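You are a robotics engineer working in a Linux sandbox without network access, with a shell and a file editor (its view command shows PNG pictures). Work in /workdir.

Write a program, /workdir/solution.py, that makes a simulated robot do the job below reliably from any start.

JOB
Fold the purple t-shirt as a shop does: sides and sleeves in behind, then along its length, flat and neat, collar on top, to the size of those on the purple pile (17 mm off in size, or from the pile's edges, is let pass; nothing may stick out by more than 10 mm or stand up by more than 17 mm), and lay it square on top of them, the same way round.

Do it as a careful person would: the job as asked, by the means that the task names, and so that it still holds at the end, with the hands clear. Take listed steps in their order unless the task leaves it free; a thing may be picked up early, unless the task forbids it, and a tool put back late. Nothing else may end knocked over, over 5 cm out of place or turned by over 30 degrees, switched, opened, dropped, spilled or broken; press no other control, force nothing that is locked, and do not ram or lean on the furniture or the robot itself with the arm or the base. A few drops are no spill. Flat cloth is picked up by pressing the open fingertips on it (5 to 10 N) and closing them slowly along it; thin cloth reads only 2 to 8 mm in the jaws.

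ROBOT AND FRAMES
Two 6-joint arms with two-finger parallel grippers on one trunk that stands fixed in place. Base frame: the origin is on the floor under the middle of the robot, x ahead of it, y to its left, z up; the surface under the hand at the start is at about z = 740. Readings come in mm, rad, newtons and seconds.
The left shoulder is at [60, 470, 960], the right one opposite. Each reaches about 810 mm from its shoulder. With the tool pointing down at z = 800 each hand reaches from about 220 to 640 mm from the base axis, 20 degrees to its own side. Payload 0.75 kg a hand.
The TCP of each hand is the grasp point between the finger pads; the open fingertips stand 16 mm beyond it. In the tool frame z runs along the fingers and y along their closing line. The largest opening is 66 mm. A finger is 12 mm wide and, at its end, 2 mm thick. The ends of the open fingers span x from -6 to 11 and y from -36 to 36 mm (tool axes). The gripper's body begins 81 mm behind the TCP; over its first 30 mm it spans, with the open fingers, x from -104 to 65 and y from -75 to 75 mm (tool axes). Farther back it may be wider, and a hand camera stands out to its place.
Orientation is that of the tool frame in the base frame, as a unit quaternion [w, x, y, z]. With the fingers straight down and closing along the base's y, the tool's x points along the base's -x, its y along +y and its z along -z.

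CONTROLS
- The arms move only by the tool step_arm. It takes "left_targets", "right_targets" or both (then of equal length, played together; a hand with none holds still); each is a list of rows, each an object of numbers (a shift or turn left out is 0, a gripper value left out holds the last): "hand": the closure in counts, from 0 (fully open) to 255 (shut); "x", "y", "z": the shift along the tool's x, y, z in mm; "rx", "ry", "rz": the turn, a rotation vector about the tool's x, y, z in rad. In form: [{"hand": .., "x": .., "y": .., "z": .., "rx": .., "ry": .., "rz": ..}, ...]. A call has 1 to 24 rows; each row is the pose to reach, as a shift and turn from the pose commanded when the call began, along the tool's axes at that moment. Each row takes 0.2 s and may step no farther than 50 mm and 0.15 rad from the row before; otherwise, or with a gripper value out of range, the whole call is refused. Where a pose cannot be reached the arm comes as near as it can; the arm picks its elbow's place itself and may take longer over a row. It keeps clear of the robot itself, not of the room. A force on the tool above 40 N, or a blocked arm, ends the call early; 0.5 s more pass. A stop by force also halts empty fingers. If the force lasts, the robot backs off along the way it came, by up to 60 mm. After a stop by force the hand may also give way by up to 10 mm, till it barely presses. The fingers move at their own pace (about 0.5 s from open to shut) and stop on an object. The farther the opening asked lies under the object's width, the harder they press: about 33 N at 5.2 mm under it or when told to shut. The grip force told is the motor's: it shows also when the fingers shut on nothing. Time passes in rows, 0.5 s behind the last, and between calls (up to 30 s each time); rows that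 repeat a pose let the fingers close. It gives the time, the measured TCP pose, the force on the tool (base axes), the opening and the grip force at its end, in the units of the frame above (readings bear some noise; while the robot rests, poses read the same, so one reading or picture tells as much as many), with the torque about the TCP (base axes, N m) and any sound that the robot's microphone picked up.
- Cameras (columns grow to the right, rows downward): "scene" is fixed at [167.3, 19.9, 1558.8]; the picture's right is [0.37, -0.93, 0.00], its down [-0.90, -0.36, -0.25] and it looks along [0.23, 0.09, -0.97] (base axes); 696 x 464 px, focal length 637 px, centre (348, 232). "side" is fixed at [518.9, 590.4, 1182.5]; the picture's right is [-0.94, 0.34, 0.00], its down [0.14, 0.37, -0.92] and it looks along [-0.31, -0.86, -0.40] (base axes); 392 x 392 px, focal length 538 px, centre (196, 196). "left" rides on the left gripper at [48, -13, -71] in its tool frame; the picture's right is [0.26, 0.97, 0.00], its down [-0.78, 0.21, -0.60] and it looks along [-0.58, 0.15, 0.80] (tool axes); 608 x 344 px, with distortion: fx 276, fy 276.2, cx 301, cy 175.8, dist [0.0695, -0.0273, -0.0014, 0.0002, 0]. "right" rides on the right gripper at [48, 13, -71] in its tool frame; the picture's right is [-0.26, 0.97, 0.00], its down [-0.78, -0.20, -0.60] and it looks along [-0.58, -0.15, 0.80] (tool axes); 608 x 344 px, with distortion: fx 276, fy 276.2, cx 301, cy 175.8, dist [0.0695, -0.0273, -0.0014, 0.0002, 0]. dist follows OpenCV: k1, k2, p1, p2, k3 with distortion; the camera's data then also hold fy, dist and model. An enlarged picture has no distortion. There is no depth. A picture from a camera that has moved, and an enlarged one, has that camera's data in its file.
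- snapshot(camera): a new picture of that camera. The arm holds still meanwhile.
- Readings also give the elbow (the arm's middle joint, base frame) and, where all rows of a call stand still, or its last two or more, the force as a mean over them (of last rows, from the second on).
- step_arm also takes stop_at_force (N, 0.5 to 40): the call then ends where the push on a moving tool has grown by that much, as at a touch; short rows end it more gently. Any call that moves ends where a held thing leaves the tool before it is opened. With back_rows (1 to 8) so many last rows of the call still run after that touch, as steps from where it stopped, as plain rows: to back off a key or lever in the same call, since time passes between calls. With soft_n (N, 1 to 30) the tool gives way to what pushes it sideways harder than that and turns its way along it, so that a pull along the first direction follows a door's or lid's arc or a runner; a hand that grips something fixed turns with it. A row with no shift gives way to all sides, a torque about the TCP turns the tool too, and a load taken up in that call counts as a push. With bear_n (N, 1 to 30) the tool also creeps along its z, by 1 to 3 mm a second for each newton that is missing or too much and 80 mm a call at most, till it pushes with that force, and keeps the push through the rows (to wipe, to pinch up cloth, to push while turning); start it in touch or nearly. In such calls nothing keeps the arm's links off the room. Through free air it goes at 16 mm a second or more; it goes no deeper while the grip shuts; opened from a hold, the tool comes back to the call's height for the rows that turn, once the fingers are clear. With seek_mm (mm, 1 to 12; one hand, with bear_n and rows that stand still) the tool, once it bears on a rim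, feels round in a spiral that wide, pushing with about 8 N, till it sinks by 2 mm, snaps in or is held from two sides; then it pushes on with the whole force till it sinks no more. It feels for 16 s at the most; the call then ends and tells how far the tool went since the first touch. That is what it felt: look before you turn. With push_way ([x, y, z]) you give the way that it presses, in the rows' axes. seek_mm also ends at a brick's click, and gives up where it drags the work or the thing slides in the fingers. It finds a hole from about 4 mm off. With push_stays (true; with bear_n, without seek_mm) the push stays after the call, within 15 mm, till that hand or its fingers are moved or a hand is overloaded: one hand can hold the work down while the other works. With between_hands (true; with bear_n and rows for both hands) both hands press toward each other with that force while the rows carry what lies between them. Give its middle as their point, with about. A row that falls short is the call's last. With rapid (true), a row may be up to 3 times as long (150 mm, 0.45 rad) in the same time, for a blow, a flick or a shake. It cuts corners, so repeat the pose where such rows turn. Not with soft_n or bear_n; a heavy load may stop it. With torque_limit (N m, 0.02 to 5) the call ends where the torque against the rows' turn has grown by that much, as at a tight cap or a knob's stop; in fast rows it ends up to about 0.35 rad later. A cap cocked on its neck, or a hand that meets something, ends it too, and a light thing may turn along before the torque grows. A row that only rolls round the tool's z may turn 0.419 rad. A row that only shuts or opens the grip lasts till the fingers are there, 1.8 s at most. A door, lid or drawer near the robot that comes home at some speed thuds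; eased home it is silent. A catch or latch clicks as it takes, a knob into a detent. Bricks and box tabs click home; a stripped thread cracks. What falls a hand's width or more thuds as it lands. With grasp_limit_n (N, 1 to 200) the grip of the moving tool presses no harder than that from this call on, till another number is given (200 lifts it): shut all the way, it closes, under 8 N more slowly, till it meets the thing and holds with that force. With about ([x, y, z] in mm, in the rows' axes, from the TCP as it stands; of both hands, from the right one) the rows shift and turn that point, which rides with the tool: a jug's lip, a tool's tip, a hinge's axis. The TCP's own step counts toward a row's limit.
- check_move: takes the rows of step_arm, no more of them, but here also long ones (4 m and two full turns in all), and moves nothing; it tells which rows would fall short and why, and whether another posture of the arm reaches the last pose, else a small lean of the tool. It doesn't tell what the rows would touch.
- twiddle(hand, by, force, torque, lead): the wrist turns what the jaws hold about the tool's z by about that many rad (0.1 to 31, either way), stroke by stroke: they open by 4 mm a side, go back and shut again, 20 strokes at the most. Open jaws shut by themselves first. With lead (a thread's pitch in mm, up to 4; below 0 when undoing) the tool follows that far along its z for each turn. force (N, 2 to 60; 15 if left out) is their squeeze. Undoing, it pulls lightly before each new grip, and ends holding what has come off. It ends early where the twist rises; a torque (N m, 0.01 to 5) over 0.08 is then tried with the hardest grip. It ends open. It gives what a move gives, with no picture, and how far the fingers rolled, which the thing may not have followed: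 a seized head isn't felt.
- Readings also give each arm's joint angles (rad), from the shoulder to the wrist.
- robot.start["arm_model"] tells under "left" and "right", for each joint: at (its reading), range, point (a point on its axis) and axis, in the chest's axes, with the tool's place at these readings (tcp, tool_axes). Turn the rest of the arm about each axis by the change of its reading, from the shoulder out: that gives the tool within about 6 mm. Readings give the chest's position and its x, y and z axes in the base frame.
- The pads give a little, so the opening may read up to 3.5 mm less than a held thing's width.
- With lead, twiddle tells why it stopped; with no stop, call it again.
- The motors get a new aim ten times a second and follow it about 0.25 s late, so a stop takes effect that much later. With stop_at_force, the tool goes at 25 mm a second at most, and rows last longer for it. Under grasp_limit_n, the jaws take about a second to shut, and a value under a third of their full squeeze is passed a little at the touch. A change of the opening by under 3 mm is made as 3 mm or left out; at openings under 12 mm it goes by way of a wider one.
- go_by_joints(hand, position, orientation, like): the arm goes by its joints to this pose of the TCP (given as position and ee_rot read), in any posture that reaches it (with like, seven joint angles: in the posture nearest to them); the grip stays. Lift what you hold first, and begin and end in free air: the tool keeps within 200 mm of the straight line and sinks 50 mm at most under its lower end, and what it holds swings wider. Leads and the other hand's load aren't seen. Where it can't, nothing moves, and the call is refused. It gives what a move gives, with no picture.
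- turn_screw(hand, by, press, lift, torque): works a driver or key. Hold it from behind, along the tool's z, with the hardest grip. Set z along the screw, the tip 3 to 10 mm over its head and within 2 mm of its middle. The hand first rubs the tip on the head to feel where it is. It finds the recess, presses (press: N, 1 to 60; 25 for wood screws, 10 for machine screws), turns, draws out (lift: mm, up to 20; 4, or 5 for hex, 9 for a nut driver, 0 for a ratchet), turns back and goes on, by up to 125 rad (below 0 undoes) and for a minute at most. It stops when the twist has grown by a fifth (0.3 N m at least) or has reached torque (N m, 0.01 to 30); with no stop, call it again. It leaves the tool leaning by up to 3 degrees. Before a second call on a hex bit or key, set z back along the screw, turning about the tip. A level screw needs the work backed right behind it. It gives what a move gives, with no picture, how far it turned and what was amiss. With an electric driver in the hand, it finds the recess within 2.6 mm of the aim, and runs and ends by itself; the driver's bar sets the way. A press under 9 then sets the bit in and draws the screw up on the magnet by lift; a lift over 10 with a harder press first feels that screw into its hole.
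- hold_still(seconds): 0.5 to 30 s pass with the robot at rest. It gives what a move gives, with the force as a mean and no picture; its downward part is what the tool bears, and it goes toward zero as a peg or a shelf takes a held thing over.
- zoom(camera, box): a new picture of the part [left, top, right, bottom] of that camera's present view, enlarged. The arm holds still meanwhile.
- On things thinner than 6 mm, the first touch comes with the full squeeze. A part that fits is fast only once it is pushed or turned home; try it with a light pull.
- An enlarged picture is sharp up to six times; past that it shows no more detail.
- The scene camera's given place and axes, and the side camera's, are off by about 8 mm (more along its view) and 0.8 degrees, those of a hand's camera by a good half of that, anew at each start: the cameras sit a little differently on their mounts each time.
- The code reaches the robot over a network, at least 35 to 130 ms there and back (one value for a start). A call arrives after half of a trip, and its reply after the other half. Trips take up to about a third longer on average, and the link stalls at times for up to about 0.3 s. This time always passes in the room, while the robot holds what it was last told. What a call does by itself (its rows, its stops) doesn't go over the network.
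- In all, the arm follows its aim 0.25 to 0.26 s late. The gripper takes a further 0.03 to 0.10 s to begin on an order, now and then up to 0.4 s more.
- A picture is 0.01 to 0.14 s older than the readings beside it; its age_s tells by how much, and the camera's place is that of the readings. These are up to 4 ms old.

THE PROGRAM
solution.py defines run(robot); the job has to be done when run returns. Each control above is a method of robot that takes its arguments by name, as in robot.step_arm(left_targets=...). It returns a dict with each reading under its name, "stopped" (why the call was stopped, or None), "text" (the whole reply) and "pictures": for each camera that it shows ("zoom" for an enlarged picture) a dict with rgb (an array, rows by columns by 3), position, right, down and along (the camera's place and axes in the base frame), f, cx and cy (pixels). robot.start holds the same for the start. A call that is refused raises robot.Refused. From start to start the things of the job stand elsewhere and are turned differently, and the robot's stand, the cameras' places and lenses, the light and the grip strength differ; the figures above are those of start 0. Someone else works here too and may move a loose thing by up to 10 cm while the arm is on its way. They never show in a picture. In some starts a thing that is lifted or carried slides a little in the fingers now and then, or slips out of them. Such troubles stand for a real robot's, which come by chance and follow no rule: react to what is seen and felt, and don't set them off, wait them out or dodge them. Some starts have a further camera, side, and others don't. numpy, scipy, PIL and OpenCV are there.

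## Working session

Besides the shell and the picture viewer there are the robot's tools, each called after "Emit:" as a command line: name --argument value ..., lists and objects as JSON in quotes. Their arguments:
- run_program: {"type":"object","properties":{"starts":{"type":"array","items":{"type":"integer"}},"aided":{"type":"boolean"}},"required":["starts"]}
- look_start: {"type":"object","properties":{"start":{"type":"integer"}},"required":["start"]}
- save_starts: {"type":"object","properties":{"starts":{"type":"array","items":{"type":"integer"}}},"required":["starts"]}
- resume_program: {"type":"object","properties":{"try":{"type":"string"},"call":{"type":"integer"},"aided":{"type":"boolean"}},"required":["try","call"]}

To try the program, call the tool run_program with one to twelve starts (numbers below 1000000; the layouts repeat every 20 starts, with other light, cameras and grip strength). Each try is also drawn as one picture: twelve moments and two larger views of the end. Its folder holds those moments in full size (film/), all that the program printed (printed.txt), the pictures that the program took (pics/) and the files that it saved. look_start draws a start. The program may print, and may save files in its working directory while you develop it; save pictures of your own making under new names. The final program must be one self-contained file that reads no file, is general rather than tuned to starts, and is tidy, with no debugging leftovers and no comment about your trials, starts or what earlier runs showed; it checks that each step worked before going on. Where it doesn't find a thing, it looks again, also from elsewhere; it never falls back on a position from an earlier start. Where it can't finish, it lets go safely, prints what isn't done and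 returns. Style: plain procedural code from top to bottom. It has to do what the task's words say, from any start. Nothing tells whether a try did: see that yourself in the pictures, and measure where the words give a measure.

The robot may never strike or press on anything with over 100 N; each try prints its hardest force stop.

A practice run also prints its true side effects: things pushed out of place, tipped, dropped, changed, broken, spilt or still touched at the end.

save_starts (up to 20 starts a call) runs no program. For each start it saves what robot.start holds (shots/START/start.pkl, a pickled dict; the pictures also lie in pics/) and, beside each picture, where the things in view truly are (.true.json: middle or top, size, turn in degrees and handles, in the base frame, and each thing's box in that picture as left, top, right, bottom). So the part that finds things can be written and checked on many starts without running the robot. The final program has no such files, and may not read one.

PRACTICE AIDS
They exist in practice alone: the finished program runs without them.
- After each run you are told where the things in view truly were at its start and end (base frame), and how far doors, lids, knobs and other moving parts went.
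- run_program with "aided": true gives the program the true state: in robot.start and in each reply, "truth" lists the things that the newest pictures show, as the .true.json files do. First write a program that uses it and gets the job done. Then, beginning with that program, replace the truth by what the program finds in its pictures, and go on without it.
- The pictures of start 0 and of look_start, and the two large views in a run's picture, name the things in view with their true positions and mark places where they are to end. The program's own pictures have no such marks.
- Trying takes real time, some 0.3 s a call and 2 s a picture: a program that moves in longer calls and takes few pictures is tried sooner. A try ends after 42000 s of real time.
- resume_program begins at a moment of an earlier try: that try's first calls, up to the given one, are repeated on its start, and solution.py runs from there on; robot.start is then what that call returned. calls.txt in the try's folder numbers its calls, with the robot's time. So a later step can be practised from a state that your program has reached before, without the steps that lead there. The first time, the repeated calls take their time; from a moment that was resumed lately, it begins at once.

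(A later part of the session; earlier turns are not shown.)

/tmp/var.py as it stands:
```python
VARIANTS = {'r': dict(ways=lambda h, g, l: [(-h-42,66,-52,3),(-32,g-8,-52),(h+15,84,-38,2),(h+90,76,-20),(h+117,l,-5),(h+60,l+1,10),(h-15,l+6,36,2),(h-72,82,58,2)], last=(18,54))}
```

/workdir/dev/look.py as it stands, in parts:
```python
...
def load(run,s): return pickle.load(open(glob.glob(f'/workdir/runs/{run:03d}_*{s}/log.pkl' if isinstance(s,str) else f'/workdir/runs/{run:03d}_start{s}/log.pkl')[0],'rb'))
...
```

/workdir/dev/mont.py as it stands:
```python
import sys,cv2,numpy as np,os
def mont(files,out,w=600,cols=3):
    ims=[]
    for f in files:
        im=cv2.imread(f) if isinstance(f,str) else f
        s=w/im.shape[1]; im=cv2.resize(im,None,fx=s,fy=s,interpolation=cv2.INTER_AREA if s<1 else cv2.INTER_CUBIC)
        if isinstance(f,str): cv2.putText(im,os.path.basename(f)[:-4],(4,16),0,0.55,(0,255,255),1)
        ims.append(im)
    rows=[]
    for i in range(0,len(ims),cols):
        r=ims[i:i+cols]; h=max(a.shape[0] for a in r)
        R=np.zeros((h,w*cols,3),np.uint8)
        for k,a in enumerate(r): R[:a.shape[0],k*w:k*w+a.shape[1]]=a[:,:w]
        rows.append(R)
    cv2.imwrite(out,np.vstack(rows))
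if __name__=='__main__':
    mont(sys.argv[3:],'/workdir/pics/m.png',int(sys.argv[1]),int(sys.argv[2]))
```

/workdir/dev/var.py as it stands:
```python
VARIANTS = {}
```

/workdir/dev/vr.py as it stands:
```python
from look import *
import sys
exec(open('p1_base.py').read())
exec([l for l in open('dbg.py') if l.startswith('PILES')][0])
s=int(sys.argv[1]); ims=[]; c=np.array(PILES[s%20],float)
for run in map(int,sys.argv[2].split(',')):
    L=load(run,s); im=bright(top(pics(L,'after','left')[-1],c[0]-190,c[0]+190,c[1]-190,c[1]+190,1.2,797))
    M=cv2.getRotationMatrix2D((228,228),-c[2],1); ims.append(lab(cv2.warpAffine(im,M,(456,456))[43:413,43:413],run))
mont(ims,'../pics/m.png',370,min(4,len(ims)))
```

Emit:
resume_program --try "069_start517" --call 117 --aided true

```text
start 517: the program ran to its end; ended at 159 s after 8 calls; force stops 0; side effects: none; picture: runs/080_start517/film.png
truly, at the start (base frame, mm): purple t-shirt middle [431.0, 20.0, 742.0], its own corners (two of the hem, then the upper outer ends) [[200.0, -147.0, 742.0], [200.0, 186.0, 742.0], [546.0, 272.0, 743.0], [546.0, -232.0, 743.0]], the middle of its top edge [634.0, 20.0, 742.0], 100% lying open; confetti tube middle [570.0, -474.0, 845.0], turned -95.0 degrees; folded purple t-shirt middle [306.0, 505.0, 771.0], turned -95.0 degrees; folded purple t-shirt middle [316.0, 492.0, 750.0], turned -97.0 degrees
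truly, at the end (base frame, mm): purple t-shirt middle [299.0, 509.0, 794.0], its own corners (two of the hem, then the upper outer ends) [[401.0, 555.0, 786.0], [381.0, 488.0, 793.0], [357.0, 547.0, 790.0], [332.0, 455.0, 799.0]], the middle of its top edge [410.0, 509.0, 783.0], 27% lying open; folded purple t-shirt middle [307.0, 504.0, 771.0], turned -94.0 degrees; folded purple t-shirt middle [316.0, 492.0, 750.0], turned -97.0 degrees; confetti tube middle [570.0, -474.0, 845.0], turned -95.0 degrees; confetti tube middle [575.0, -557.0, 845.0], turned -88.0 degrees
turn took 3.8999999999999773
laid pile ([0, -1], 771.0, np.float64(1.0)) tip [12, -47] 795 c [-7, 5] 796.0 neck [101, 13] own [[90, 59], [75, -9], [47, 47], [30, -44]] corners [[-106, 82], [-98, -65], [93, -80], [93, 103]] top 841.0
out pile ([1, -1], 771.0, np.float64(1.0)) tip [-3, -128] 868 c [-7, 3] 794.0 neck [103, 13] own [[90, 58], [76, -10], [47, 46], [30, -48]] corners [[-105, 81], [-101, -76], [93, -90], [93, 103]] top 825.0
end pile ([1, -1], 771.0, np.float64(1.0)) tip [-35, -13] 1027 c [-7, 3] 794.0 neck [103, 13] own [[90, 58], [76, -10], [47, 46], [30, -48]] corners [[-105, 81], [-101, -76], [93, -90], [93, 103]] top 825.0
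```

```bash
cd /workdir/dev; python3 vr.py 517 75,76,77,79,80
```

```text
(no output)
```

View /workdir/pics/m.png

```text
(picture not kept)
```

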